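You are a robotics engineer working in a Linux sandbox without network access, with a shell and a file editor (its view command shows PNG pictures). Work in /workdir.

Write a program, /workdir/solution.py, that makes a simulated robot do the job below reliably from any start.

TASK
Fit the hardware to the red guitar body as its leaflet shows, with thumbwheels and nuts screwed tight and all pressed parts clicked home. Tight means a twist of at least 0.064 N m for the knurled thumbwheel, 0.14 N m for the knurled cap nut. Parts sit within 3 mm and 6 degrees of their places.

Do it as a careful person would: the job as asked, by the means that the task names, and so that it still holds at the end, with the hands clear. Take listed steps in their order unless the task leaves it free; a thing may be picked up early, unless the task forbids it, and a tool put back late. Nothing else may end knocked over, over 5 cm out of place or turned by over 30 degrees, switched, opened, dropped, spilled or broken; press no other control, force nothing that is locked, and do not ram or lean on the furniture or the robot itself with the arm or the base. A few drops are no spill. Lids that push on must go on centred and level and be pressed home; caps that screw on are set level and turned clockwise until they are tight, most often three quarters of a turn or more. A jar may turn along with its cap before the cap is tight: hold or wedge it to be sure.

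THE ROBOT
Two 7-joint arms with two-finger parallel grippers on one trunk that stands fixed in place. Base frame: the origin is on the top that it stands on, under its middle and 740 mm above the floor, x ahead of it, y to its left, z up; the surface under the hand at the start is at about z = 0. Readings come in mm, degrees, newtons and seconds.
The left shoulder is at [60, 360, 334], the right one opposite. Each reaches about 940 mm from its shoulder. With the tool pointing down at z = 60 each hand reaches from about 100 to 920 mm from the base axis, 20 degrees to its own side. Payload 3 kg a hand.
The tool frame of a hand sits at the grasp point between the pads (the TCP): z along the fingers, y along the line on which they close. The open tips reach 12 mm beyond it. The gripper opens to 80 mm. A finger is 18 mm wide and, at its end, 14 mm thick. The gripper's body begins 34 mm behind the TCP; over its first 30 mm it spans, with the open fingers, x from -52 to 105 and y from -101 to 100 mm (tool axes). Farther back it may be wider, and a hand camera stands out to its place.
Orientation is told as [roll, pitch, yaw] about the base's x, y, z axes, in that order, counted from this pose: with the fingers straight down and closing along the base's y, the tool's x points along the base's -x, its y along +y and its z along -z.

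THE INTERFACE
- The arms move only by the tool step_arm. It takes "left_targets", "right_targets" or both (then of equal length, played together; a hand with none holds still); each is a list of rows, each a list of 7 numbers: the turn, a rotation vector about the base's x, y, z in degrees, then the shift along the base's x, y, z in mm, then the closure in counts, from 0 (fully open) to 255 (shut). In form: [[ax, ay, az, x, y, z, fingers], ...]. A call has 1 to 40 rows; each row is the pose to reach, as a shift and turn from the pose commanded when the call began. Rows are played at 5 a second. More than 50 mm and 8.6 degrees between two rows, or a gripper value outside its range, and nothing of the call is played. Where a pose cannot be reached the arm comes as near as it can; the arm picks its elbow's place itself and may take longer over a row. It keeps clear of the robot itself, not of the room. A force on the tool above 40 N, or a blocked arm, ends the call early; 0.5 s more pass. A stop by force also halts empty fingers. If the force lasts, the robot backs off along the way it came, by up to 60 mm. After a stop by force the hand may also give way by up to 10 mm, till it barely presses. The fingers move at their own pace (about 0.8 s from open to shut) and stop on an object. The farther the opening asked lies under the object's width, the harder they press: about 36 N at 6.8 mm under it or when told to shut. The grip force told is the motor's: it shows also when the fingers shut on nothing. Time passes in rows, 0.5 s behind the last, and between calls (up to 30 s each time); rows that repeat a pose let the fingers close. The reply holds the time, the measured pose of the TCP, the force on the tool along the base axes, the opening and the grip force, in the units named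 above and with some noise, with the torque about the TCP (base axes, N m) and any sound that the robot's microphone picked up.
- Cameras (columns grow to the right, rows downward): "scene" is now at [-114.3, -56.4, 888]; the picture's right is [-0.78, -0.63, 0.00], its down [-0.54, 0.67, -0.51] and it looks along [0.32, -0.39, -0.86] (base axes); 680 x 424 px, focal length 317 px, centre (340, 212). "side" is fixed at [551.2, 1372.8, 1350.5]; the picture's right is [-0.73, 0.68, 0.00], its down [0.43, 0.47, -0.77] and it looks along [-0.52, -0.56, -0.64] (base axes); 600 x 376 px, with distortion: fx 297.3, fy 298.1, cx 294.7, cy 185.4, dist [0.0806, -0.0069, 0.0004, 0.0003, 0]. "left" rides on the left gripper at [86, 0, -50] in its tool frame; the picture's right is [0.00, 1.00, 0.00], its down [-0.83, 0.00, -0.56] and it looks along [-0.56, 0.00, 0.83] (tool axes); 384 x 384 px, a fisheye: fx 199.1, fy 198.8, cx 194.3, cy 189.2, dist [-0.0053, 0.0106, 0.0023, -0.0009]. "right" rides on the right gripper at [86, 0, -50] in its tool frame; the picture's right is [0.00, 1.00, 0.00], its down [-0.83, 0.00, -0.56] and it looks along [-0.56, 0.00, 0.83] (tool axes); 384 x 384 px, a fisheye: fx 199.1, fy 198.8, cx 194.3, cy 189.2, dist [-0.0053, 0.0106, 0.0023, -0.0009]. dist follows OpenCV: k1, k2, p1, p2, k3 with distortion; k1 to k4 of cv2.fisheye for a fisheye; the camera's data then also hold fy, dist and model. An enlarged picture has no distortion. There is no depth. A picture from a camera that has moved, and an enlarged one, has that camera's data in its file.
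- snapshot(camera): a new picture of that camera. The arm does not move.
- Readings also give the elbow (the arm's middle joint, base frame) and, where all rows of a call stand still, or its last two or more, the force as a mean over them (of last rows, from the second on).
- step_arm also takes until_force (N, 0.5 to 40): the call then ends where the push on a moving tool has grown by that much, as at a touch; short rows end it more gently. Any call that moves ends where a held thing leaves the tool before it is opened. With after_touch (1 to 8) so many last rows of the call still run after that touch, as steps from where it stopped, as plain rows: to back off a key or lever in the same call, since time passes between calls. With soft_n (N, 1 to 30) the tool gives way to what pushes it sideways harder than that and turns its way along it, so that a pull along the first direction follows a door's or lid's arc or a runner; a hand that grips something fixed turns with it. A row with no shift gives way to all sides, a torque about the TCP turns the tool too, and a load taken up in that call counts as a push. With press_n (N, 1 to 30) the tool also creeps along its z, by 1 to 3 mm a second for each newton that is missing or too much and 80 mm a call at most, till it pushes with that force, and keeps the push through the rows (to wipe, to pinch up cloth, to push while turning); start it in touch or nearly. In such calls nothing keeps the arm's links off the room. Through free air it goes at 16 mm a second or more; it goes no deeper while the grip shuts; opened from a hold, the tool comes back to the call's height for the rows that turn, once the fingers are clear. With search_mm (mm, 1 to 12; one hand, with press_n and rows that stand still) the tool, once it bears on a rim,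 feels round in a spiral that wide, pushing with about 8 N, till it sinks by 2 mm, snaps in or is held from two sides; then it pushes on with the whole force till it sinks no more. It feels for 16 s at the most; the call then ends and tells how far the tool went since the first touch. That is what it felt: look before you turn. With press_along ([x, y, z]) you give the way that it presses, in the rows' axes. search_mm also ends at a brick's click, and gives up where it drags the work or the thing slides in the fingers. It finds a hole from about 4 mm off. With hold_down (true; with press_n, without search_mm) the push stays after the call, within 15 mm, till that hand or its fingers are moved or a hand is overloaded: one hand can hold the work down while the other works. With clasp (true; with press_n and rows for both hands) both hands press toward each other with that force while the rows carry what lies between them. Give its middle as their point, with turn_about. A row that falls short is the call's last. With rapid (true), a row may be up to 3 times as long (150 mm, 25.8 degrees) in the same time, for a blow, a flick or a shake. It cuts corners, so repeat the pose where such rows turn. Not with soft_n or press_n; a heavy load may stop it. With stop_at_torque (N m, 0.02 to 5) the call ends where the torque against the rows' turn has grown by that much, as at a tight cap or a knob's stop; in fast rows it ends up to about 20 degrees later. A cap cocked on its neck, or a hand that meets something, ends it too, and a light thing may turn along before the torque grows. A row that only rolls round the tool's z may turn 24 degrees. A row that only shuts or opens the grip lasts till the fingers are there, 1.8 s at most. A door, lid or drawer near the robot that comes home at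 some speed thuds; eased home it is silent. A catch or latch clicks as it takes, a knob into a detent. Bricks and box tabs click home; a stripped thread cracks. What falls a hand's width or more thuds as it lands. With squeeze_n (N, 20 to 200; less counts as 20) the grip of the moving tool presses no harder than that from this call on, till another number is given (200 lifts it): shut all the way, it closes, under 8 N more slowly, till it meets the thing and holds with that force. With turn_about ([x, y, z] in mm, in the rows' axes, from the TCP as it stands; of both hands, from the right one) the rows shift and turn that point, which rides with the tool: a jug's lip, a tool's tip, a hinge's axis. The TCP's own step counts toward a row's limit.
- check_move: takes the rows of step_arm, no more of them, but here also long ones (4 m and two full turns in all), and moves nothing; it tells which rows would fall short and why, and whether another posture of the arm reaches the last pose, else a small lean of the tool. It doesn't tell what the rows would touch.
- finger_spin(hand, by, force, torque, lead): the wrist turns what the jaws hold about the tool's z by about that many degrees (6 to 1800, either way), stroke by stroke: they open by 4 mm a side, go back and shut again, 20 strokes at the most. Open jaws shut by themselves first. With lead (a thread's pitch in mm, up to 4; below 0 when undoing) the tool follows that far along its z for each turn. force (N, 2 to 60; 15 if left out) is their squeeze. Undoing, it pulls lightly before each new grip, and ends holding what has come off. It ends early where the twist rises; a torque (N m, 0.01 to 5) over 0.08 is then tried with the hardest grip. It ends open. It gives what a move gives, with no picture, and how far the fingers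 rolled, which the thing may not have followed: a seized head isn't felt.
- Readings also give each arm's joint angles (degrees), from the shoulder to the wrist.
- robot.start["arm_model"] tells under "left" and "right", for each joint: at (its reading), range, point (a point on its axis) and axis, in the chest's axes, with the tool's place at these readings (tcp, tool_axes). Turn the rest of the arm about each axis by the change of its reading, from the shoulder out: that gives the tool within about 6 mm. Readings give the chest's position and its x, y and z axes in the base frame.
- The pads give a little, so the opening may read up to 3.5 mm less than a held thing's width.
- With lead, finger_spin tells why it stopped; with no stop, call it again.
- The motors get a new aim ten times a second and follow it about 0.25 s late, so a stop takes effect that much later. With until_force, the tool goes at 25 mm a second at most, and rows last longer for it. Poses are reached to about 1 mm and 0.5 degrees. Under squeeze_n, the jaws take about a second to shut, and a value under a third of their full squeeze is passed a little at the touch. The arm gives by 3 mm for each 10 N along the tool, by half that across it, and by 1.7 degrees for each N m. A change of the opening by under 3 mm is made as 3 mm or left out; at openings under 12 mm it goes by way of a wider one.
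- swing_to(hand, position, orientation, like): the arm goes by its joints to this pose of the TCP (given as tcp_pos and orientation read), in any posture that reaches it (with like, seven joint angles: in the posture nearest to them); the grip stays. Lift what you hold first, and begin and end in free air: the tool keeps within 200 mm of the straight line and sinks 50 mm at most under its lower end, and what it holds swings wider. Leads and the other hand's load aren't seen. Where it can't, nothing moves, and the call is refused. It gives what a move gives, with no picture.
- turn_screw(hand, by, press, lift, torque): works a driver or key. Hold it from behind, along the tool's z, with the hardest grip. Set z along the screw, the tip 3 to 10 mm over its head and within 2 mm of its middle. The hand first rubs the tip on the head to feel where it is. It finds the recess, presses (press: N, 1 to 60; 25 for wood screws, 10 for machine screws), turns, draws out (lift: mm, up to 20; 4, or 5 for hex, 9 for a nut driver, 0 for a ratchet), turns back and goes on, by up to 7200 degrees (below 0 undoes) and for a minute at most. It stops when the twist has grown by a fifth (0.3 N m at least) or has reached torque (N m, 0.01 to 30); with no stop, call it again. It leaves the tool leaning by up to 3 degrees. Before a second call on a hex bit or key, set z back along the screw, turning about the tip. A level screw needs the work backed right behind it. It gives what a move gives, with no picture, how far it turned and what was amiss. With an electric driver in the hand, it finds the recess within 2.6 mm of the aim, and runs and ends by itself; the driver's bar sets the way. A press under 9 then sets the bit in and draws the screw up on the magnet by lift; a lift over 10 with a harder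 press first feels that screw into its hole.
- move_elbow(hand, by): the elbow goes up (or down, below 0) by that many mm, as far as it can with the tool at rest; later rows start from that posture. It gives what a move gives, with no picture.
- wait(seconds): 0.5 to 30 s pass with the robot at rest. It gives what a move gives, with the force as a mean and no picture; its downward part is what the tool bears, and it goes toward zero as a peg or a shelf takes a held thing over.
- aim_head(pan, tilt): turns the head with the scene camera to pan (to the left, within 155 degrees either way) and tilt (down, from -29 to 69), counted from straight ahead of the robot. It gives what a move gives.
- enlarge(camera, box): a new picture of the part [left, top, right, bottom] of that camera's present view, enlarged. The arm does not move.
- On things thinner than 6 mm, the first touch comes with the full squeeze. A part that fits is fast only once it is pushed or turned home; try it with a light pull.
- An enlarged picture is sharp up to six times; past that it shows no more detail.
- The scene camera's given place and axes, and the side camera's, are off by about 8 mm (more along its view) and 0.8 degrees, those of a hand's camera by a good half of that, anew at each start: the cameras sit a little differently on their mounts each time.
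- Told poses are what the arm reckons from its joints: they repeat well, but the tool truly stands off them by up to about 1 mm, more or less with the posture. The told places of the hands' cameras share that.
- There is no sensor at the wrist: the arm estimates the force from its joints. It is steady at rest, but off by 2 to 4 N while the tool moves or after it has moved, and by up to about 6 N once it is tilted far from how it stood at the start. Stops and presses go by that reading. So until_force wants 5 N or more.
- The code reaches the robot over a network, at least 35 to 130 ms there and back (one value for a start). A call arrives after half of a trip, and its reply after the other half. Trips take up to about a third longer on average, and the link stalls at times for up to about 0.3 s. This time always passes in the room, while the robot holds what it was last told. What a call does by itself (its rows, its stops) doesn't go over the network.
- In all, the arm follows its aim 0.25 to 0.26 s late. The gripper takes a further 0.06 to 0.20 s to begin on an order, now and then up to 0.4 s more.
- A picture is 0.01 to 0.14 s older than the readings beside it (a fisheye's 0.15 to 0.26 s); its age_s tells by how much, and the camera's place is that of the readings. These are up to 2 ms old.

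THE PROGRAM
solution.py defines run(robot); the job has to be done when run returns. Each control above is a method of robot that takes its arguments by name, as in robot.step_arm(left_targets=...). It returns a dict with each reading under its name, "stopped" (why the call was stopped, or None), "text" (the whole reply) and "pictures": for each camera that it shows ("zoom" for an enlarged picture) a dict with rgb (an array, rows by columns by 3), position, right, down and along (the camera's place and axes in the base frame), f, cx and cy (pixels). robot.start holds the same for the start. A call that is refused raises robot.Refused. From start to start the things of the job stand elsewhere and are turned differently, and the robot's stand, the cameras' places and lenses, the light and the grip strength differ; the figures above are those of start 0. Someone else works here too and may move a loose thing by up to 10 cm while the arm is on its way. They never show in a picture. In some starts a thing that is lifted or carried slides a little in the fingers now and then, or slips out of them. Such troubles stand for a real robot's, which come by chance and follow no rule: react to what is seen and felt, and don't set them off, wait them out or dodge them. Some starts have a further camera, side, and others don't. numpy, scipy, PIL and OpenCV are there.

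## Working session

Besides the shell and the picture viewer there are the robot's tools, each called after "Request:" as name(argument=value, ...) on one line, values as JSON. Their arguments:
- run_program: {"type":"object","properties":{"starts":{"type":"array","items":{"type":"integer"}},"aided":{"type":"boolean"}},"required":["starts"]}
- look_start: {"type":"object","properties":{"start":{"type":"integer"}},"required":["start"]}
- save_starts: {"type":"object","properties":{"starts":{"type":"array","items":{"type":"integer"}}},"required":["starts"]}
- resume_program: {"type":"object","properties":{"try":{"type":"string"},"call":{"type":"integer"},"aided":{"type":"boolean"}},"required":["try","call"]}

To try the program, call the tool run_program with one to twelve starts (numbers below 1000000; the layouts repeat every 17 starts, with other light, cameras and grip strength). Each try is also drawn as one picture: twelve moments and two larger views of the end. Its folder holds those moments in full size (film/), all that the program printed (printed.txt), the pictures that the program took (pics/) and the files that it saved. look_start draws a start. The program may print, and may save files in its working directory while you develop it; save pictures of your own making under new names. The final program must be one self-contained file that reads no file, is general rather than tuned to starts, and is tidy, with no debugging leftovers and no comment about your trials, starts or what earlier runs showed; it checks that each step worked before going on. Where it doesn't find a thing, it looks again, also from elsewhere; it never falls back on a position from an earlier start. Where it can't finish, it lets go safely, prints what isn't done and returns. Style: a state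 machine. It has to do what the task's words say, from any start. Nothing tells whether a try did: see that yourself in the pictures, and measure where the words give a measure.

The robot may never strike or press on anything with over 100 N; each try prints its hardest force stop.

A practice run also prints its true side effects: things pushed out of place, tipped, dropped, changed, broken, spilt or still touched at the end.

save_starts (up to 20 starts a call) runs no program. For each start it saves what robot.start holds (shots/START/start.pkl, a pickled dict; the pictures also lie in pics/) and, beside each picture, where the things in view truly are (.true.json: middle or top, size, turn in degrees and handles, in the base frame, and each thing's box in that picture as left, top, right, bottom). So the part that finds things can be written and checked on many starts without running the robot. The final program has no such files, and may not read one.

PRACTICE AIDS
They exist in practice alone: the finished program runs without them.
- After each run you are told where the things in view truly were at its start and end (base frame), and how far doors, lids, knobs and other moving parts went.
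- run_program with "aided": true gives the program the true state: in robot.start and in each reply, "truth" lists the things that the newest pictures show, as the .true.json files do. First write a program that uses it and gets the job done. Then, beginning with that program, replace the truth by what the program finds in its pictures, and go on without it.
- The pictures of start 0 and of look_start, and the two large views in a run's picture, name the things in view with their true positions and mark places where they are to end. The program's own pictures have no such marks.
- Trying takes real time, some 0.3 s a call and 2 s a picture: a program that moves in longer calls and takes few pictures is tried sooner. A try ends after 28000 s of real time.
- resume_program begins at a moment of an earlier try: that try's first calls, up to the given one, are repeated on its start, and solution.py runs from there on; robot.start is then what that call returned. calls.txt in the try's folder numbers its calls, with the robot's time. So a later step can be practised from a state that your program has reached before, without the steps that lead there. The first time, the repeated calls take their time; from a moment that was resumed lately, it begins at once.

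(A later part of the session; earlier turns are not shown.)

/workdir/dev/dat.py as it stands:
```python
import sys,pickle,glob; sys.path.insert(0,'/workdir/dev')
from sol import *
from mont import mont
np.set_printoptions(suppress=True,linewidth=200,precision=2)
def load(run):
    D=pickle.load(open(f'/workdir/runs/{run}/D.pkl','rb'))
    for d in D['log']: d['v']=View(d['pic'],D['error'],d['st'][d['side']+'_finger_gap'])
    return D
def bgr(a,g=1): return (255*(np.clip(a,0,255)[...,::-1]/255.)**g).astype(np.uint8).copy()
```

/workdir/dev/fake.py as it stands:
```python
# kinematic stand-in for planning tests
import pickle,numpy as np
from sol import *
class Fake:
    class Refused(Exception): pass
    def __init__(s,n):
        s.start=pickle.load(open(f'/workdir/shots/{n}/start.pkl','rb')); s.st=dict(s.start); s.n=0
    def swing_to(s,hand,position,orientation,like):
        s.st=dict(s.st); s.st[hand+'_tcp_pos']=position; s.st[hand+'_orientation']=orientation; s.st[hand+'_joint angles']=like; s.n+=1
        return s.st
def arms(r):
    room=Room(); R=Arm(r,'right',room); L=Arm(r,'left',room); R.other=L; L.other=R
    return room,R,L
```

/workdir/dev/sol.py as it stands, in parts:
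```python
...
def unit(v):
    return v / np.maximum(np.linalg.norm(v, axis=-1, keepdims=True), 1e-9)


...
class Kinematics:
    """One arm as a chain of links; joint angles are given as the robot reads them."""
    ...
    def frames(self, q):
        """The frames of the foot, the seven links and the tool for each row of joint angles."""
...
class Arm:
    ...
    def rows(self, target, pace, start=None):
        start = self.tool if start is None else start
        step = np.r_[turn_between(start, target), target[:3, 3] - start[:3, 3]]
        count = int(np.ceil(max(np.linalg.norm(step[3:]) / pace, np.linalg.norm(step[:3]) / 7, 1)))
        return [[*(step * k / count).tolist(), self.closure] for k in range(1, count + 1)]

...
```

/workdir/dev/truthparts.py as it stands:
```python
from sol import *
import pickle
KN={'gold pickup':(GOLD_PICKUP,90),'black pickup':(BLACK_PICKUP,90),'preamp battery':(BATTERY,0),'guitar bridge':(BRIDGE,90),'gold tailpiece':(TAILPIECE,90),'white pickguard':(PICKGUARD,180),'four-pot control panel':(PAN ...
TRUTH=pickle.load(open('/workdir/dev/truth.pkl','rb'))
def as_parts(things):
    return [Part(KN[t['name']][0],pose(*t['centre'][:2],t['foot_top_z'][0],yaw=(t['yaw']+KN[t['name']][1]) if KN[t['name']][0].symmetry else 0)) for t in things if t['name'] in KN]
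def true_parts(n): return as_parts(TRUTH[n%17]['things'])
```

```bash
cd /workdir && cat > dev/lg.sh <<'E'
#!/bin/bash
grep -v "^rough\|^no \|^    [a-zA-Z~^ ]\|^  File\|   seen\|   up \|   grasp" runs/$1/log.txt | sed 's/the force on the tool changed by as much as was asked/touch/; s/ grip [0-9.]*//; s/the force on the tool passed its limit/LIMIT/; s/(the readings.*//' | cut -c1-${2:-200}
E
chmod +x dev/lg.sh; for n in 13 9; do echo == $n; dev/lg.sh 020_start$n; done; grep -h -B2 -A1 REFUSED runs/020_start*/tap.txt | cut -c1-220 | head -40
```

```text
== 13
guitar [ 380.22 -497.07   50.  ] 0.04 [ 2.57 -1.15  3.34  0.42 -0.08 -0.23 -0.08 -0.01 -0.  ] 0.99
PICK battery [ 344. -276.    0.]
   down tcp [ 345.1 -276.1   23.7] F [-0.6  0.2 -0.4] gap 34.0 [-0.22  0.76 -0.7  -0.3   0.3  -0.12] | 
   shut tcp [ 345.1 -276.1   23.8] F [-0.6  0.3 -0.3] gap 25.2  | 
   in hand [-1.36 -0.02  1.14  0.07 -0.28  0.33] [-1.38 -0.04 24.45] 0.83
   seat 307.006001302601 0 3.6499065048555366 [-100.22   11.32   93.64  153.32  157.51  -28.98  -77.  ]
the right arm cannot swing there
   seat 327.68560933996696 0 3.6499065048555366 [ 79.78 -11.32 -86.36 153.32 157.51 -28.98 -77.  ]
   in hand [ 0.19 -0.01 -0.48  0.03  1.51 -0.13] [-0.55 -0.06 24.  ] 0.87
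   guitar [-0.03  0.08  0.09  0.05 -0.06  0.11] 0.91
   in tcp [ 301.5 -418.    63.2] F [ 0.2 -1.3  1.3] gap 25.2 rel [-0.61  0.12  3.13] | 
   open tcp [ 301.9 -418.    62.9] F [-2.2  2.1  1.8] gap 30.1  | 
   touch tcp [ 302.1 -418.9   63.2] F [-0.9  0.9  1.1] gap 0.0 rel [-0.12  0.16 -1.49] | stopped in row 8: touch
   push15 tcp [ 302.1 -418.9   63.1] F [-1.9  0.7 15.5] gap 0.0 rel [-0.12  0.16 -1.59] | 
   push30 tcp [ 302.1 -418.9   63.1] F [-2.3  0.6 30.3] gap 0.0 rel [-0.12  0.16 -1.59] | 
   guitar [-0.07  0.24 -0.11  0.15 -0.03  0.12] 0.88
   ON [-1.49  0.22  5.18 -0.09 -0.11 -0.14] 0.52
PICK pickguard [ 566. -114.   14.]
   down tcp [ 570.8 -130.2   23.8] F [-0.8  0.   0.5] gap 54.6 [-0.23  0.3  -0.3   0.    0.2  -0.31] | 
   shut tcp [ 570.8 -130.2   23.8] F [-0.8  0.1  0.5] gap 47.8  | 
   in hand [-0.04  0.02 -0.02  0.06 -1.76  0.12] [-16.18   1.12   8.8 ] -0.02
   seat 250.79055584885072 0 6.003336044816265 [  68.56   11.92  -91.03  152.37 -158.59  -28.75   46.  ]
   in hand [ 0.19  1.53 -1.27  0.02 -0.08 -0.08] [-15.99   2.67   7.51] 0.12
   guitar [ 0.46  0.05 -0.33 -0.    0.01 -0.15] 0.77
   in tcp [ 305.1 -432.5   63.3] F [ 0.3 -0.5  2. ] gap 0.0 rel [-0.08  0.34  0.56] | stopped in row 6: touch
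   open tcp [ 304.8 -432.6   63.6] F [ 0.  -0.3 -0.1] gap 52.4  | 
   touch tcp [ 315.  -416.7   72.3] F [-1.6 -0.1  0.2] gap 74.5 rel [0.18 0.46 2.63] | stopped in row 6: touch
   push15 tcp [ 315.6 -417.6   72.4] F [-0.3 -1.2 17.7] gap 74.1 rel [ 0.78 -0.44  2.73] | 
   push30 tcp [ 315.6 -417.6   72.4] F [-0.9 -1.  28.9] gap 74.1 rel [ 0.78 -0.44  2.73] | 
   touch tcp [ 314.1 -377.1   67.2] F [-0.3  0.1  1.1] gap 7.1 rel [-0.41 -0.44 -2.46] | stopped in row 8: touch
   push15 tcp [ 314.2 -377.1   67.2] F [-1.4  0.2 14.4] gap 7.3 rel [-0.31 -0.44 -2.46] | 
   push30 tcp [ 314.2 -377.2   67.2] F [-2.2  0.1 32.1] gap 7.3 rel [-0.31 -0.54 -2.46] | 
   touch tcp [ 315.1 -457.9   67.5] F [0.2 0.2 0.6] gap 7.3 rel [-0.03 -0.24 -2.17] | stopped in row 8: touch
   push15 tcp [ 315.2 -457.9   67.5] F [-1.5  0.5 15.6] gap 7.1 rel [ 0.07 -0.24 -2.17] | 
   push30 tcp [ 315.2 -457.9   67.5] F [-2.5  0.5 27.3] gap 7.1 rel [ 0.07 -0.24 -2.17] | 
   guitar [ 0.14  0.18 -0.18  0.   -0.01  0.03] 0.77
   ON [ 0.01  0.03 -0.89 -0.05 -1.1   0.23] 0.06
== 9
guitar [ 380.01 -397.16   50.  ] 0.01 [-5.75 -1.16 -3.47  0.35 -0.15 -0.1  -0.01 -0.03  0.  ] 0.98
PICK black pickup [  98. -106.    0.]
   down tcp [  97.9 -105.3   25.3] F [ 0.1 -0.4  2. ] gap 45.1 [-0.19 -0.06  0.2  -0.    0.1   0.03] | 
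   shut tcp [  97.9 -105.4   25.3] F [-0.1  0.3  3.6] gap 37.6  | 
   in hand [-0.89  0.45  0.64  0.28 -0.46 -0.14] [-0.95  0.32 25.66] 0.85
   seat 110.19537411968884 1 7.223594292799731 [ -2.54 -15.04  -5.11 169.87  -2.57  25.72  -5.  ]
   in hand [-0.2   0.1   0.05 -0.1   0.44 -0.02] [-0.95  0.46 25.72] 0.91
   guitar [ 0.08 -0.33  0.22  0.17  0.25 -0.06] 0.65
   in tcp [ 379.8 -397.7   64. ] F [ 5.3 -0.4  1.9] gap 37.6 rel [ 0.88 -0.41 -0.94] | 
   open tcp [ 379.8 -397.7   63.6] F [ 0.9 -1.7  1.7] gap 41.6  | 
   guitar [ 0.01 -0.32  0.18 -0.    0.04 -0.04] 0.7
   ON [-0.77  0.38 -1.9  -0.09  0.45  0.05] 0.89
PICK pickup ring [385. -92.  14.]
   down tcp [385.  -69.7  29.2] F [-0.2 -1.7  2.1] gap 14.1 [-0.23  0.41 -0.2  -0.    0.   -0.2 ] | 
   shut tcp [385.  -69.7  29.3] F [-0.2 -1.6  2.3] gap 3.1  | 
   in hand [ 0.23  0.25  0.19 -0.04  0.3  -0.04] [  0.52 -21.59  14.93] 0.95
   seat 30458.424223669725 0 -16.5 [ -1.46 -15.37  -1.67 170.58  -1.13  24.49  -2.  ]
   in hand [-0.05 -0.    0.02  0.04 -0.09  0.01] [  0.44 -21.61  14.94] 1.15
   guitar [-0.18  0.35  0.03 -0.08 -0.15 -0.  ] 0.6
   in tcp [ 380.2 -375.2   70.9] F [ 1.6 -0.4  0.7] gap 3.1 rel [ 0.02 -0.01  5.96] | stopped in row 6: touch
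   open tcp [ 380.2 -375.2   70.9] F [ 1.5 -0.7  0.7] gap 13.0  | 
   touch tcp [ 379.7 -396.7   70.7] F [ 1.4 -1.2  0.3] gap 76.1 rel [-0.08  0.09  1.67] | stopped in row 7: touch
   push15 tcp [ 380.1 -396.5   69. ] F [ 0.6  1.9 13. ] gap 75.9 rel [ 0.32  0.29 -0.03] | heard: snap
   push30 tcp [ 380.2 -396.6   69. ] F [-4.5  2.2 32.1] gap 75.9 rel [ 0.42  0.19 -0.03] | 
   guitar [-0.32 -0.1  -0.08  0.01 -0.26  0.14] 0.77
   ON [ 0.34  0.32  0.61 -0.14  0.31  0.12] 1.26
PICK pickguard [481. -48.  14.]
   down tcp [483.6 -64.8  23.9] F [ 1.  -0.2  2.7] gap 55.2 [-0.52 -0.26 -0.4  -0.2   0.2   0.22] | 
   shut tcp [483.3 -65.1  23.8] F [ 0.4 -0.3  1.8] gap 47.7  | 
   in hand [-0.5   0.59 -0.07  0.    0.17  0.11] [-16.04   1.7    9.09] 0.98
   seat 278.3026508208754 0 5.836795950831998 [  92.6    10.41  -93.72  153.53 -158.34  -29.11   67.  ]
the right arm cannot swing there
   seat 289.0699437112579 0 5.836795950831998 [ -87.4   -10.41   86.28  153.53 -158.34  -29.11   67.  ]
   in hand [ 0.12 -0.11 -0.01  0.04  0.06 -0.11] [-15.9    1.61   9.1 ] 1.07
   guitar [ 0.2  -0.15  0.34  0.01  0.01 -0.09] 0.53
   in tcp [ 303.9 -333.8   66.2] F [ 1.7 -1.3  2.7] gap 47.7 rel [-0.28 -0.41  1.78] | stopped in row 7: touch
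   press15 tcp [ 304.  -333.7   66. ] F [ 1.1 -2.1 14.8] gap 47.7 rel [-0.18 -0.31  1.58] | 
   press30 tcp [ 303.8 -334.4   64.3] F [ 0.4 -6.9 28.8] gap 47.7 rel [-0.38 -1.01 -0.12] | heard: snap
   press30 tcp [ 303.8 -334.4   64.2] F [ 0.3 -6.7 33.5] gap 47.7 rel [-0.38 -1.01 -0.22] | 
   pull tcp [ 303.8 -334.3   64.3] F [ 2.3 -5.4 -2.4] gap 47.7 rel [-0.38 -0.91 -0.12] | 
   press tcp [ 303.8 -334.4   64.2] F [ 1.1 -1.5  3.2] gap 47.7 rel [-0.38 -1.01 -0.22] | stopped in row 4: LIMIT at 42 N 
   open tcp [ 303.8 -334.4   64.1] F [ 1.2 -0.4  1.6] gap 51.7  | 
   guitar [ 0.31 -0.05  0.14 -0.01 -0.   -0.02] 0.38
   ON [-1.28  0.08  1.62 -0.12  0.29 -0.01] 1.19
45 enlarge camera=right box=[134, 196, 245, 307] 
46 66s swing_to like=[-67.4, -12.0, 80.2, 161.8, 106.5, 5.6, -23.4] -> [413.4, -392.1, 131.4] F[-0.2, 2.6, -2.5] gap25.2 q[-68, -12, 80, 162, 107, 5, -24] 
   REFUSED swing_to like=[-100.2, 11.3, 93.6, 153.3, 157.5, -29.0, -77.0]: it found no way there; nothing moved
47 68s swing_to like=[-30.7, -11.8, 38.6, 159.5, 119.9, -3.2, -37.4] -> [420.4, -420.6, 179.2] F[-0.3, 1.4, -2.9] gap25.2 q[-30, -12, 39, 160, 119, -3, -36] 
--
97 enlarge camera=right box=[57, 90, 326, 359] 
98 154s swing_to like=[-11.3, 8.8, -37.0, 145.3, -50.9, 10.5, 4.0] -> [411.5, -717.5, 152.2] F[1.0, -0.2, -1.1] gap43.1 q[-13, 9, -35, 145, -51, 11, 4] 
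   REFUSED swing_to like=[23.2, 9.7, -63.1, 148.9, -104.7, -9.6, -23.0]: it found no way there; nothing moved
99 156s swing_to like=[17.3, 0.1, -60.2, 138.0, -84.2, -8.0, -28.1] -> [533.6, -641.7, 284.0] F[0.5, 1.6, 0.2] gap43.1 q[4, 0, -47, 137, -86, -8, -26] 
   REFUSED swing_to like=[47.7, -8.6, -85.3, 130.7, -117.6, -27.0, -60.4]: it found no way there; nothing moved
   REFUSED swing_to like=[23.5, 12.2, -70.6, 125.8, -121.6, -25.0, -66.3]: it found no way there; nothing moved
100 158s swing_to like=[38.9, -8.5, -70.5, 144.2, -116.9, -19.9, -30.9] -> [496.2, -450.8, 253.4] F[1.8, 0.9, -1.0] gap43.1 q[36, -8, -68, 145, -114, -21, -33] 
   REFUSED swing_to like=[57.7, 10.6, -89.1, 152.4, -158.4, -29.6, -50.0]: it found no way there; nothing moved
101 160s swing_to like=[42.8, -7.9, -71.9, 146.3, -59.5, -22.4, -62.3] -> [583.5, -488.9, 330.7] F[1.7, 1.4, -0.3] gap43.1 q[42, -7, -71, 146, -60, -24, -61] 
--
153 enlarge camera=right box=[159, 230, 223, 294] 
154 242s swing_to like=[0.6, 12.1, -24.9, 130.6, 53.7, 17.2, -78.3] -> [591.8, -626.7, 213.9] F[1.3, 1.1, 0.1] gap18.5 q[-2, 12, -22, 131, 53, 17, -78] 
   REFUSED swing_to like=[33.1, 0.9, -47.0, 143.8, 105.6, -5.0, -20.6]: it found no way there; nothing moved
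   REFUSED swing_to like=[16.0, -0.0, -24.5, 149.4, 100.0, -5.2, -28.3]: it found no way there; nothing moved
   REFUSED swing_to like=[30.9, -0.2, -52.5, 127.8, 105.4, -5.2, -26.6]: it found no way there; nothing moved
155 245s swing_to like=[2.5, -9.5, -46.0, 148.5, 86.2, 20.8, -40.3] -> [418.2, -688.8, 228.7] F[1.1, 1.3, 1.2] gap18.5 q[-1, -9, -43, 149, 86, 22, -40] 
--
44 enlarge camera=right box=[58, 86, 330, 358] 
45 60s swing_to like=[23.7, -8.2, -57.6, 157.7, 44.9, 8.7, 36.1] -> [413.2, -618.6, 168.9] F[-0.9, -1.3, -2.0] gap43.2 q[23, -8, -57, 158, 44, 9, 36] 
   REFUSED swing_to like=[51.5, -9.7, -64.9, 157.4, 101.1, -9.8, 32.1]: it found no way there; nothing moved
46 62s swing_to like=[36.6, -11.9, -62.0, 147.3, 81.6, -9.1, 30.4] -> [457.1, -659.1, 247.4] F[-0.6, -2.4, -2.6] gap43.2 q[37, -12, -63, 148, 80, -10, 32] 
   REFUSED swing_to like=[50.1, -15.6, -66.9, 136.9, 118.8, -27.2, 24.4]: it found no way there; nothing moved
47 64s swing_to like=[65.8, -27.8, -76.0, 145.8, 99.1, 5.8, 23.1] -> [544.0, -456.0, 235.0] F[-1.0, -1.8, -3.1] gap43.2 q[64, -24, -75, 146, 99, 9, 25] 
--
91 118s swing_to like=[27.0, 6.6, -43.1, 143.8, 60.6, 12.7, 39.1] -> [539.6, -545.8, 181.6] F[0.1, -1.7, -1.7] gap18.1 q[24, 6, -40, 144, 60, 12, 40] 
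92 120s swing_to like=[54.4, 2.2, -61.4, 149.1, 112.6, -6.4, 20.3] -> [455.7, -517.1, 168.4] F[-0.5, -2.7, -0.8] gap18.1 q[50, 2, -57, 148, 115, -6, 18] 
   REFUSED swing_to like=[78.8, -11.0, -67.4, 157.6, 158.2, -27.2, 1.0]: it found no way there; nothing moved
   REFUSED swing_to like=[68.7, -3.7, -66.4, 152.3, 136.8, -17.7, -88.1]: it found no way there; nothing moved
   REFUSED swing_to like=[55.6, 10.4, -85.2, 149.3, 141.0, -24.7, -152.3]: it found no way there; nothing moved
   REFUSED swing_to like=[84.8, 14.8, -54.3, 151.9, 139.9, -14.3, -49.6]: it found no way there; nothing moved
   REFUSED swing_to like=[87.8, -4.9, -42.4, 143.2, 152.9, -15.4, -132.9]: it found no way there; nothing moved
   REFUSED swing_to like=[60.9, 12.2, -79.6, 141.2, 142.2, -19.4, -96.9]: it found no way there; nothing moved
   REFUSED swing_to like=[78.3, 1.5, -58.8, 135.8, 127.8, -26.9, -98.3]: it found no way there; nothing moved
   REFUSED swing_to like=[72.5, -5.7, -81.8, 143.6, 144.3, -13.4, -56.5]: it found no way there; nothing moved
93 124s swing_to like=[74.7, -20.0, -71.1, 157.1, 145.5, -11.6, -31.0] -> [365.9, -344.2, 137.7] F[-0.6, -2.0, -1.1] gap18.1 q[74, -21, -69, 158, 139, -12, -23] 
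```

```bash
cd /workdir && for n in 5 3; do echo == $n; dev/lg.sh 020_start$n; done
```

```text
== 5
guitar [ 379.95 -297.02   50.  ] 0.16 [-0.61  3.26  4.02  0.23  0.37 -0.39  0.08  0.02 -0.31] 0.95
PICK control panel [ 298. -666.    0.]
   down tcp [ 297.7 -665.6   29.5] F [ 0.9 -1.5  2.4] gap 50.1 [ 0.14 -0.14 -0.   -0.2   0.3   0.06] | 
   shut tcp [ 297.6 -666.    29.7] F [ 0.2 -2.7  3.4] gap 43.2  | 
   in hand [-0.37  0.23  0.06 -0.24  0.23 -0.32] [-0.55  0.35 28.88] 0.69
   seat 226.47895670513984 1 14.535621738578698 [ 79.34 -11.15 -72.13 156.99 157.22 -28.3   28.  ]
   in hand [ 0.18  0.05 -0.02 -0.01 -0.29 -0.04] [-0.51  0.41 28.85] 0.69
   guitar [-0.53  0.16  0.64  0.01  0.02  0.03] 0.55
   in tcp [ 288.5 -362.6   68. ] F [ 0.2 -2.3  4.3] gap 43.2 rel [-0.11 -0.23  0.5 ] | stopped in row 12: touch
   press15 tcp [ 288.4 -363.1   66.9] F [-0.5 -3.8 13.9] gap 43.2 rel [-0.21 -0.73 -0.6 ] | heard: snap
   press30 tcp [ 288.4 -363.1   66.7] F [ 0.2 -1.3  4.1] gap 43.2 rel [-0.21 -0.73 -0.8 ] | stopped in row 3: LIMIT at 41 N 
   press30 tcp [ 288.4 -363.1   66.7] F [ 0.  -3.1  1.5] gap 43.2 rel [-0.21 -0.73 -0.8 ] | stopped in row 3: LIMIT at 46 N 
   pull tcp [ 288.8 -363.1   74.6] F [-0.9 -0.7 -1.6] gap 43.2 rel [ 0.19 -0.73  7.1 ] | heard: pop
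   press tcp [ 288.5 -362.9   66.8] F [ 1.  -1.4 -4.1] gap 43.2 rel [-0.11 -0.53 -0.7 ] | heard: snap / stopped in row 3: LIMIT at 40 N 
   open tcp [ 288.5 -362.9   66.7] F [ 0.1 -0.2  0.2] gap 47.2  | 
   guitar [-0.3   0.26  1.08 -0.02  0.01  0.  ] 0.29
   ON [-0.22 -0.32 -1.06 -0.14  0.15 -0.28] 0.7
PICK knob [ 505. -578.    0.]
   down tcp [ 504.8 -577.7   15.7] F [0.2 0.1 2. ] gap 27.3 [-0.14 -0.06  0.3  -0.   -0.1  -0.  ] | 
   shut tcp [ 504.8 -577.7   15.6] F [0.3 0.1 2. ] gap 18.1  | 
   in hand [ 0.36  0.42 -0.68  0.02 -1.24  0.  ] [ 0.18  0.42 15.27] 0.72
   seat 215.05295197314695 20 8.389864579107687 [ 78.75 -10.99 -67.41 157.62 158.17 -27.23   1.  ]
the right arm cannot swing there
   seat 216.0348414373732 9 8.609040178766662 [  88.     -9.82  -76.05  156.08  158.72  -28.98 -194.  ]
the right arm cannot swing there
   seat 216.0348414373732 9 8.609040178766662 [  88.     -9.82  -76.05  156.08  158.72  -28.98 -194.  ]
the right arm cannot swing there
   seat 222.77318290001585 15 8.609040178766662 [ 81.36 -10.35 -68.27 157.48 156.75 -27.76  79.  ]
   in hand [ 0.23  0.04 -0.31 -0.01 -0.76 -0.  ] [ 0.21  0.45 14.96] 0.71
   guitar [-0.53 -0.34  0.48 -0.01  0.15 -0.07] 0.79
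   in tcp [ 288.  -343.2   71.7] F [ 0.1 -2.1  1.3] gap 18.1 rel [-0.01 -0.34  1.57] | stopped in row 12: touch
   press15 tcp [ 287.7 -343.1   70.1] F [-2.  -4.  12.5] gap 18.0 rel [-0.31 -0.24 -0.03] | heard: snap
   press30 tcp [ 288.  -343.5   67.7] F [-0.2 -1.1 -3.6] gap 17.9 rel [-0.01 -0.64 -2.43] | stopped in row 8: LIMIT at 42 N 
   press30 tcp [ 288.  -343.5   65.5] F [-1.5 -0.8 27.9] gap 18.0 rel [-0.01 -0.64 -4.63] | 
   pull tcp [ 288.  -343.7   68.3] F [ 0.1 -0.4 -2.7] gap 18.0 rel [-0.01 -0.84 -1.83] | heard: pop
   press tcp [ 288.1 -343.6   64.6] F [-4.4  1.1 31. ] gap 18.0 rel [ 0.09 -0.74 -5.53] | heard: snap
   open tcp [ 288.2 -343.6   64.7] F [-0.1 -1.5 -0.2] gap 24.1  | 
   guitar [-0.56 -0.48  0.22 -0.    0.16 -0.06] 0.65
   ON [ 0.06  0.02  0.39 -0.97  0.15  0.  ] 0.9
PICK knob [ 346. -564.    0.]
   down tcp [ 346.7 -562.9   15.9] F [-1.6 -0.3  0.6] gap 27.3 [ 1.53  0.32  0.1   0.4  -0.1   0.  ] | 
   shut tcp [ 346.7 -562.9   15.9] F [-1.6 -0.3  0.4] gap 18.5  | 
   in hand [ 0.83  0.54 -0.98  0.01 -1.41 -0.  ] [-1.06  0.54 15.39] 0.72
   seat 225.2536715304405 16 8.5 [ -81.95  -11.51   68.78  157.48 -157.14  -27.3    16.  ]
the right arm cannot swing there
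   seat 226.93400022907403 4 8.5 [ -89.73   -9.27   76.75  155.86 -160.15  -29.05 -161.  ]
the right arm cannot swing there
   seat 220.54095661926704 4 8.5 [ -89.73   -9.27   76.75  155.86 -160.15  -29.05 -161.  ]
the right arm cannot swing there
   seat 236.06730946174665 10 6.67457983771925 [ -87.99  -11.46   75.96  156.23 -159.15  -28.68  109.  ]
the right arm cannot swing there
Traceback (most recent call last):
sol.Setback: no
== 3
guitar [ 380.64 -397.07   50.  ] -0.1 [ 1.03 -0.26  0.87  0.04  0.59  0.05 -0.01 -0.04 -0.  ] 0.96
PICK thumbwheel [ 408. -629.    0.]
   down tcp [ 407.6 -631.1   13.6] F [-0.7  0.5 -0.5] gap 27.7 [ 1.87  0.45 -0.1   0.1   0.3  -0.  ] | 
   shut tcp [ 407.8 -631.    13.4] F [-1.1  0.2 -0.9] gap 18.5  | 
   in hand [-0.42 -0.22 -0.07  0.    0.29  0.  ] [-2.3  -0.22 13.27] 1.0
   seat 179.82202051229217 10 6.69844913482666 [-64.43 -33.8   64.09 170.83  53.32  38.69  79.  ]
   in hand [ 0.03  0.02 -0.06 -0.01 -0.06 -0.  ] [-2.28 -0.2  13.21] 1.0
   guitar [ 0.   -0.05 -0.08  0.02  0.08 -0.04] 0.91
   in tcp [ 345.1 -439.2   69.8] F [ 0.   0.7 -0.2] gap 18.5 rel [-0.11  0.16  3.46] | stopped in row 13: touch
   centred tcp [ 343.2 -441.2   70.3] F [ 0.2  1.  -0.8] gap 28.6 rel [-2.01 -1.84  3.96] | 
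   spin tcp [ 343.5 -441.    75.7] F [ 5.8  0.5 -7.5] gap 3.6 rel [-1.71 -1.64  9.36] | stopped: LIMIT at 40 N 
[-0.5, -0.6, -51.0] [0.68, -0.44, -0.22] 131.7
   guitar [-0.17 -0.17 -0.08 -0.1   0.02 -0.04] 0.68
   ON [ 0.03 -0.01  2.97 -0.04  0.14  0.  ] 0.94
PICK control panel [ 320. -760.    0.]
   down tcp [ 320.3 -760.8   29.9] F [-0.2 -0.2  0.4] gap 50.7 [-0.37  0.03 -0.4   0.    0.   -0.16] | 
   shut tcp [ 320.3 -760.8   29.9] F [-0.7 -0.2  0.1] gap 43.1  | 
   in hand [-0.12 -0.42 -0.27 -0.09  0.46 -0.35] [ 0.48 -0.37 29.1 ] 0.62
   seat 243.61958374361947 1 14.913038247954702 [  57.69   10.62  -89.13  152.45 -158.43  -29.59  -50.  ]
the right arm cannot swing there
   seat 247.74841339218844 0 14.913038247954702 [  70.21   -9.64  -87.72  152.9   159.62  -28.55 -179.  ]
   in hand [ 1.1   0.16  0.55  0.11 -2.91 -1.2 ] [ 0.09 -0.27 29.64] 0.22
   guitar [-0.36 -0.06  0.18 -0.03 -0.01 -0.06] 0.54
   in tcp [ 290.4 -462.5   81.6] F [-2.1  0.5 -0.6] gap 42.8 rel [ 0.46  0.54 13.81] | stopped in row 4: touch
   search tcp [ 290.  -460.3   80.5] F [-1.6 -0.6  1.2] gap 5.3 rel [ 0.06  2.74 12.71] | the right tool went since the first touch: [0.1, 2.1, -1.1] / stopped in row 5: the held thing left the tool
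   press15 tcp [ 289.9 -460.3   80.4] F [-2.5 -0.1 11.8] gap 5.3 rel [-0.04  2.74 12.61] | 
   press30 tcp [ 289.9 -460.3   80.2] F [-4.   0.8 31.4] gap 5.3 rel [-0.04  2.74 12.41] | 
   press30 tcp [ 289.9 -460.3   80.2] F [-4.   0.2 27.8] gap 5.3 rel [-0.04  2.74 12.41] | 
   pull tcp [ 289.9 -460.1   80.8] F [-1.2 -0.2 -2.3] gap 5.3 rel [-0.04  2.94 13.01] | 
   press tcp [ 290.  -460.4   80.2] F [-4.2  1.7 27.2] gap 5.3 rel [ 0.06  2.64 12.41] | 
   open tcp [ 290.2 -460.3   80.3] F [-1.1 -0.1 -1.2] gap 46.8  | 
   guitar [ 0.32  0.01  0.37 -0.01  0.71 -0.59] 0.4
   ON [ 0.05 -0.96  6.64 -4.31  0.73 -0.15] 0.16
PICK knob [ 549. -700.    0.]
   down tcp [ 549.6 -700.    16.2] F [-1.2  1.1 -1.1] gap 27.4 [ 0.39 -0.55 -0.2  -0.1   0.    0.  ] | 
   shut tcp [ 549.6 -700.    16.2] F [-1.4  1.2 -0.9] gap 18.5  | 
   in hand [ 0.34 -0.22 -0.07 -0.06 -1.41  0.  ] [-0.45 -0.2  15.99] 0.69
   seat 219.6734640107154 4 7.0 [ 65.67 -10.28 -69.03 156.96 157.58 -27.19  37.  ]
   in hand [ 0.2  -0.01  0.02 -0.02 -0.11 -0.  ] [-0.28 -0.21 16.01] 0.79
   guitar [-0.15  0.4  -0.02 -0.01  0.27 -0.08] 0.41
Traceback (most recent call last):
sol.Setback: the move was stopped: stopped in row 1 (right hand): LIMIT at 41 N 
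```

```bash
cd /workdir && cat > dev/t11.py <<'E'
import sys,re; sys.path.insert(0,"/workdir/dev")
from t7 import *
K=Kinematics(Fake(0).start,'right'); rows=[]
for f in glob.glob('runs/020_start*/tap.txt'):
    q=None; gap=80; closed=False
    for l in open(f):
        m=re.search(r'swing_to like=(\[.*?\])',l)
        if m and q is not None and closed:
            t=np.array(eval(m.group(1))); F=K.frames(np.linspace(q,t,30))[:,-1]; tilt=np.degrees(np.arccos(-F[:,2,2]))
            ang=lambda A,B:np.degrees(np.arccos(np.clip(A[...,:3,2]@B[:3,2],-1,1)))
            a0,a1=ang(F,F[0]),ang(F,F[-1]); P=F[:,:3,3]; d=np.linalg.norm(np.cross(P-P[0],unit(P[-1]-P[0])),axis=1).max()
            rows.append(('REF' if 'REFUSED' in l else 'ok ',tilt[0],tilt[-1],tilt.max(),(a0+a1-a0[-1]).max(),d,P[0,2],P[-1,2],P[:,2].min(),q[5],t[5],np.abs(t-q).max()))
        m=re.search(r'gap([\d.]+) q(\[.*?\])',l)
        if m: q=np.array(eval(m.group(2)),float)
        m=re.search(r'right=\d+x\[.*, ([\d.]+)\]',l)
        if m: closed=float(m.group(1))==255
print('     t0 t1 tmax detour dev z0 z1 zmin j6a j6b dq')
for r in sorted(rows,key=lambda r:(r[0],r[10]))[:75]: print(r[0],np.array(r[1:]))
E
python3 dev/t11.py; grep -A1 -B1 finger_spin runs/020_start3/tap.txt | cut -c1-400; grep "   up " runs/020_start13/log.txt; ls runs/020_start3/*.png runs/020_start13/*.png
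```

```text
     t0 t1 tmax detour dev z0 z1 zmin j6a j6b dq
76 96s wait seconds=0.5 -> [343.2, -441.2, 70.3] F[0.2, 1.0, -0.8] gap28.6 q[-106, -9, 104, 170, 49, 12, 80] 
77 132s finger_spin by=1800 lead=1.0 torque=0.1 force=20 -> [343.5, -441.0, 75.7] F[5.8, 0.5, -7.5] gap3.6 q[-82, -4, 73, 173, 20, 8, 22] stopped: the force on the tool passed its limit at 40 N (the readings are from after the stop)
78 133s step_arm right=2x[0.0, 0.0, 0.0, 0.0, 0.0, 35.0, 243.0] -> [343.5, -440.5, 79.9] F[1.2, 1.7, 1.7] gap3.9 q[-76, -6, 70, 173, 26, 10, 18] stopped in row 2: the force on the tool passed its limit at 40 N (the readings are from after the stop)
   up tcp [ 344.3 -275.6  139.6] F [-0.2  0.4 -2.2] gap 25.2 grip 34.0  | 
   up tcp [ 570.8 -130.8  139.9] F [-0.2 -0.6 -1.1] gap 10.9 grip 0.2  | stopped in row 4: the held thing left the tool
runs/020_start13/film.png
runs/020_start13/o001_battery_pre.png
runs/020_start13/o002_battery_held.png
runs/020_start13/o003_battery_held.png
runs/020_start13/o004_guitar.png
runs/020_start13/o005_guitar.png
runs/020_start13/o006_battery_on.png
runs/020_start13/o007_pickguard_pre.png
runs/020_start13/o008_pickguard_held.png
runs/020_start13/o009_pickguard_held.png
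runs/020_start13/o010_guitar.png
runs/020_start13/o011_guitar.png
runs/020_start13/o012_pickguard_on.png
runs/020_start3/film.png
runs/020_start3/o001_thumbwheel_pre.png
runs/020_start3/o002_thumbwheel_held.png
runs/020_start3/o003_thumbwheel_held.png
runs/020_start3/o004_guitar.png
runs/020_start3/o005_guitar.png
runs/020_start3/o006_thumbwheel_on.png
runs/020_start3/o007_controlpanel_pre.png
runs/020_start3/o008_controlpanel_held.png
runs/020_start3/o009_controlpanel_held.png
runs/020_start3/o010_guitar.png
runs/020_start3/o011_guitar.png
runs/020_start3/o012_controlpanel_on.png
runs/020_start3/o013_knob_pre.png
runs/020_start3/o014_knob_held.png
runs/020_start3/o015_knob_held.png
runs/020_start3/o016_guitar.png
```

```bash
cd /workdir && sed -i "s/m=re.search(r'right=\\\\d+x\\\\\[.\*, (\[\\\\d.\]+)\\\\\]',l)/m=re.search(r'right=\\\\d+x\\\\[[^\\\\]]*, ([\\\\d.]+)\\\\]',l)/" dev/t11.py && grep -n "right=" dev/t11.py && python3 dev/t11.py
```

```text
15:        m=re.search(r'right=\d+x\[[^\]]*, ([\d.]+)\]',l)
     t0 t1 tmax detour dev z0 z1 zmin j6a j6b dq
REF [ 39.   0.  39.   1.  34. 255. 140. 140. -21. -30.  44.]
REF [ 51.   0.  51.   1.  45. 251. 140. 136.  17. -29.  51.]
REF [ 23.   1.  23.   0.   7. 140. 140. 134. -12. -29. 171.]
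REF [ 22.   1.  22.   5.  36. 131. 140. 124.   5. -29.  53.]
REF [ 44.   1.  44.   0.  20. 243. 140. 140. -13. -29. 130.]
REF [ 34.  41.  41.   0.  12. 172. 207. 172. -20. -28. 117.]
REF [ 25.   1.  25.   0.   5. 160. 140. 140. -11. -27.  55.]
REF [ 39.  35.  40.   2.  12. 244. 276. 244. -10. -27.  39.]
REF [ 29.   1.  29.   0.  10. 172. 140. 140.  -6. -27.  43.]
REF [ 25.  18.  26.   1.  22. 160. 188. 160. -11. -27. 158.]
REF [ 44.  21.  44.   0.  20. 243. 201. 201. -13. -27.  73.]
REF [ 44.  48.  49.   1.  18. 290. 336. 290.  -8. -27.  44.]
REF [ 29.  34.  34.   0.  15. 172. 252. 172.  -6. -27. 116.]
REF [ 44.  36.  44.   1.  10. 290. 269. 269.  -8. -25.  40.]
REF [ 29.  28.  29.   1.  23. 172. 183. 168.  -6. -25. 170.]
REF [ 34.  23.  34.   0.  10. 172. 169. 169. -20. -24.  94.]
REF [ 25.  28.  28.   1.  11. 160. 217. 160. -11. -24. 106.]
REF [ 25.  17.  25.   0.   3. 160. 153. 153. -11. -20. 111.]
REF [ 29.  32.  32.   0.  10. 172. 205. 172.  -6. -19. 115.]
REF [ 29.  18.  29.   0.   1. 172. 150. 150.  -6. -18. 106.]
REF [ 34.  29.  34.   1.   2. 172. 193. 172. -20. -16. 118.]
REF [ 29.  27.  29.   1.  52. 172. 198. 172.  -6. -15. 151.]
REF [ 29.  23.  29.   1.  19. 172. 119. 119.  -6. -14.  68.]
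REF [ 29.  26.  30.   1.   7. 172. 179. 172.  -6. -13.  74.]
REF [ 44.  25.  44.   0.   8. 243. 175. 175. -13. -13.  62.]
REF [ 44.  32.  44.   0.  11. 243. 209. 209. -13. -12. 129.]
REF [ 44.  30.  44.   0.  14. 243. 184. 184. -13. -11. 114.]
REF [ 24.  25.  28.   3.  15. 167. 154. 154.   9. -10.  57.]
REF [ 25.  24.  28.   3.  23. 151. 138. 138.  11. -10.  54.]
REF [ 27.  27.  31.   3.  21. 192. 173. 173.   9.  -9.  46.]
REF [ 27.  51.  51.   0.  15. 192. 352. 192.   9.  -9.  32.]
REF [ 27.  25.  29.   3.   4. 148. 136. 136.  13.  -8.  50.]
REF [ 27.  28.  30.   1.   7. 192. 179. 179.   9.  -8.  39.]
REF [ 44.  44.  44.   0.   5. 243. 258. 243. -13.  -6. 108.]
REF [ 29.  30.  33.   3.  13. 210. 182. 182.  17.  -5.  50.]
REF [ 29.  51.  51.   1.  23. 210. 337. 210.  17.  -5.  52.]
REF [ 29.  35.  37.   3.  17. 210. 208. 208.  17.  -5.  57.]
REF [ 44.  42.  44.   0.   7. 243. 237. 237. -13.  -4. 101.]
REF [ 27.  28.  33.   4.  39. 174. 198. 174. -13.   6.  52.]
ok  [ 20.   0.  20.   0.   3. 171. 140. 140. -18. -29.  38.]
ok  [ 16.   1.  16.   0.   2. 166. 140. 140. -21. -29.  40.]
ok  [ 33.   2.  33.   0.  28. 186. 140. 133.  -2. -29.  60.]
ok  [ 27.   1.  27.   0.  18. 187. 140. 140. -29. -28.  56.]
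ok  [ 52.   0.  52.   1.  31. 234. 140. 139.   9. -28.  58.]
ok  [ 31.   1.  31.   0.  25. 255. 140. 140. -27. -28.  24.]
ok  [ 31.   1.  31.   0.  11. 165. 140. 139.  -2. -27.  38.]
ok  [ 23.  30.  30.   0.  10. 140. 250. 140. -12. -27.  97.]
ok  [ 48.  27.  48.   1.  21. 281. 187. 187. -24. -27.  61.]
ok  [ 58.  49.  58.   1.  20. 344. 282. 282. -24. -26.  59.]
ok  [ 55.  59.  59.   1.  18. 334. 348. 334. -24. -24.  55.]
ok  [ 39.  54.  54.   1.  16. 255. 331. 255. -21. -22.  54.]
ok  [ 28.  16.  28.   0.   2. 189. 164. 164. -12. -20.  44.]
ok  [ 25.  35.  35.   1.   7. 160. 175. 157. -11. -20.  35.]
ok  [ 44.  39.  44.   0.  15. 290. 254. 254.  -8. -20.  35.]
ok  [ 36.  20.  36.   0.   1. 215. 173. 173.  -6. -18.  42.]
ok  [  0.  28.  28.   3.  30. 141. 176. 141. -32. -13.  48.]
ok  [ 34.  44.  44.   0.   5. 172. 242. 172. -20. -13.  52.]
ok  [ 30.  27.  30.   1.   7. 178. 186. 178.  -3. -12.  42.]
ok  [ 29.  23.  29.   0.   5. 172. 138. 138.  -6. -12.  49.]
ok  [ 29.  25.  29.   0.   9. 171. 156. 156.   0. -10.  32.]
ok  [ 24.  39.  39.   0.   7. 167. 248. 167.   9.  -9.  38.]
ok  [ 25.  43.  43.   1.  18. 151. 284. 151.  11.  -8.  33.]
ok  [ 26.  28.  31.   3.   7. 183. 169. 169.  12.  -6.  53.]
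ok  [ 46.  36.  46.   0.   2. 246. 214. 214.   5.  -6.  39.]
ok  [ 27.  45.  45.   1.  25. 174. 303. 174. -13.  -6.  33.]
ok  [ 45.  31.  45.   1.  12. 226. 169. 169.  22.  -3.  38.]
ok  [ 22.  30.  30.   0.   3. 131. 180. 131.   5.  -3.  41.]
ok  [ 32.  33.  37.   9.  31. 308. 188. 188.  23.  -3.  61.]
ok  [ 27.  29.  30.   1.  11. 192. 175. 175.   9.  -1.  32.]
ok  [ 45.  53.  53.   0.  24. 299. 431. 299.  -6.   2.  33.]
ok  [ 51.  45.  51.   0.   1. 251. 240. 240.  17.   6.  40.]
ok  [  0.  23.  23.   4.  32. 139. 131. 131.  40.   6.  53.]
ok  [ 39.  52.  52.   0.  11. 244. 236. 235. -10.   6.  29.]
ok  [  0.  24.  24.   0.   6. 142. 169. 142.  27.   9.  56.]
ok  [  0.  27.  27.   1.  20. 142. 195. 142.  27.   9.  46.]
```

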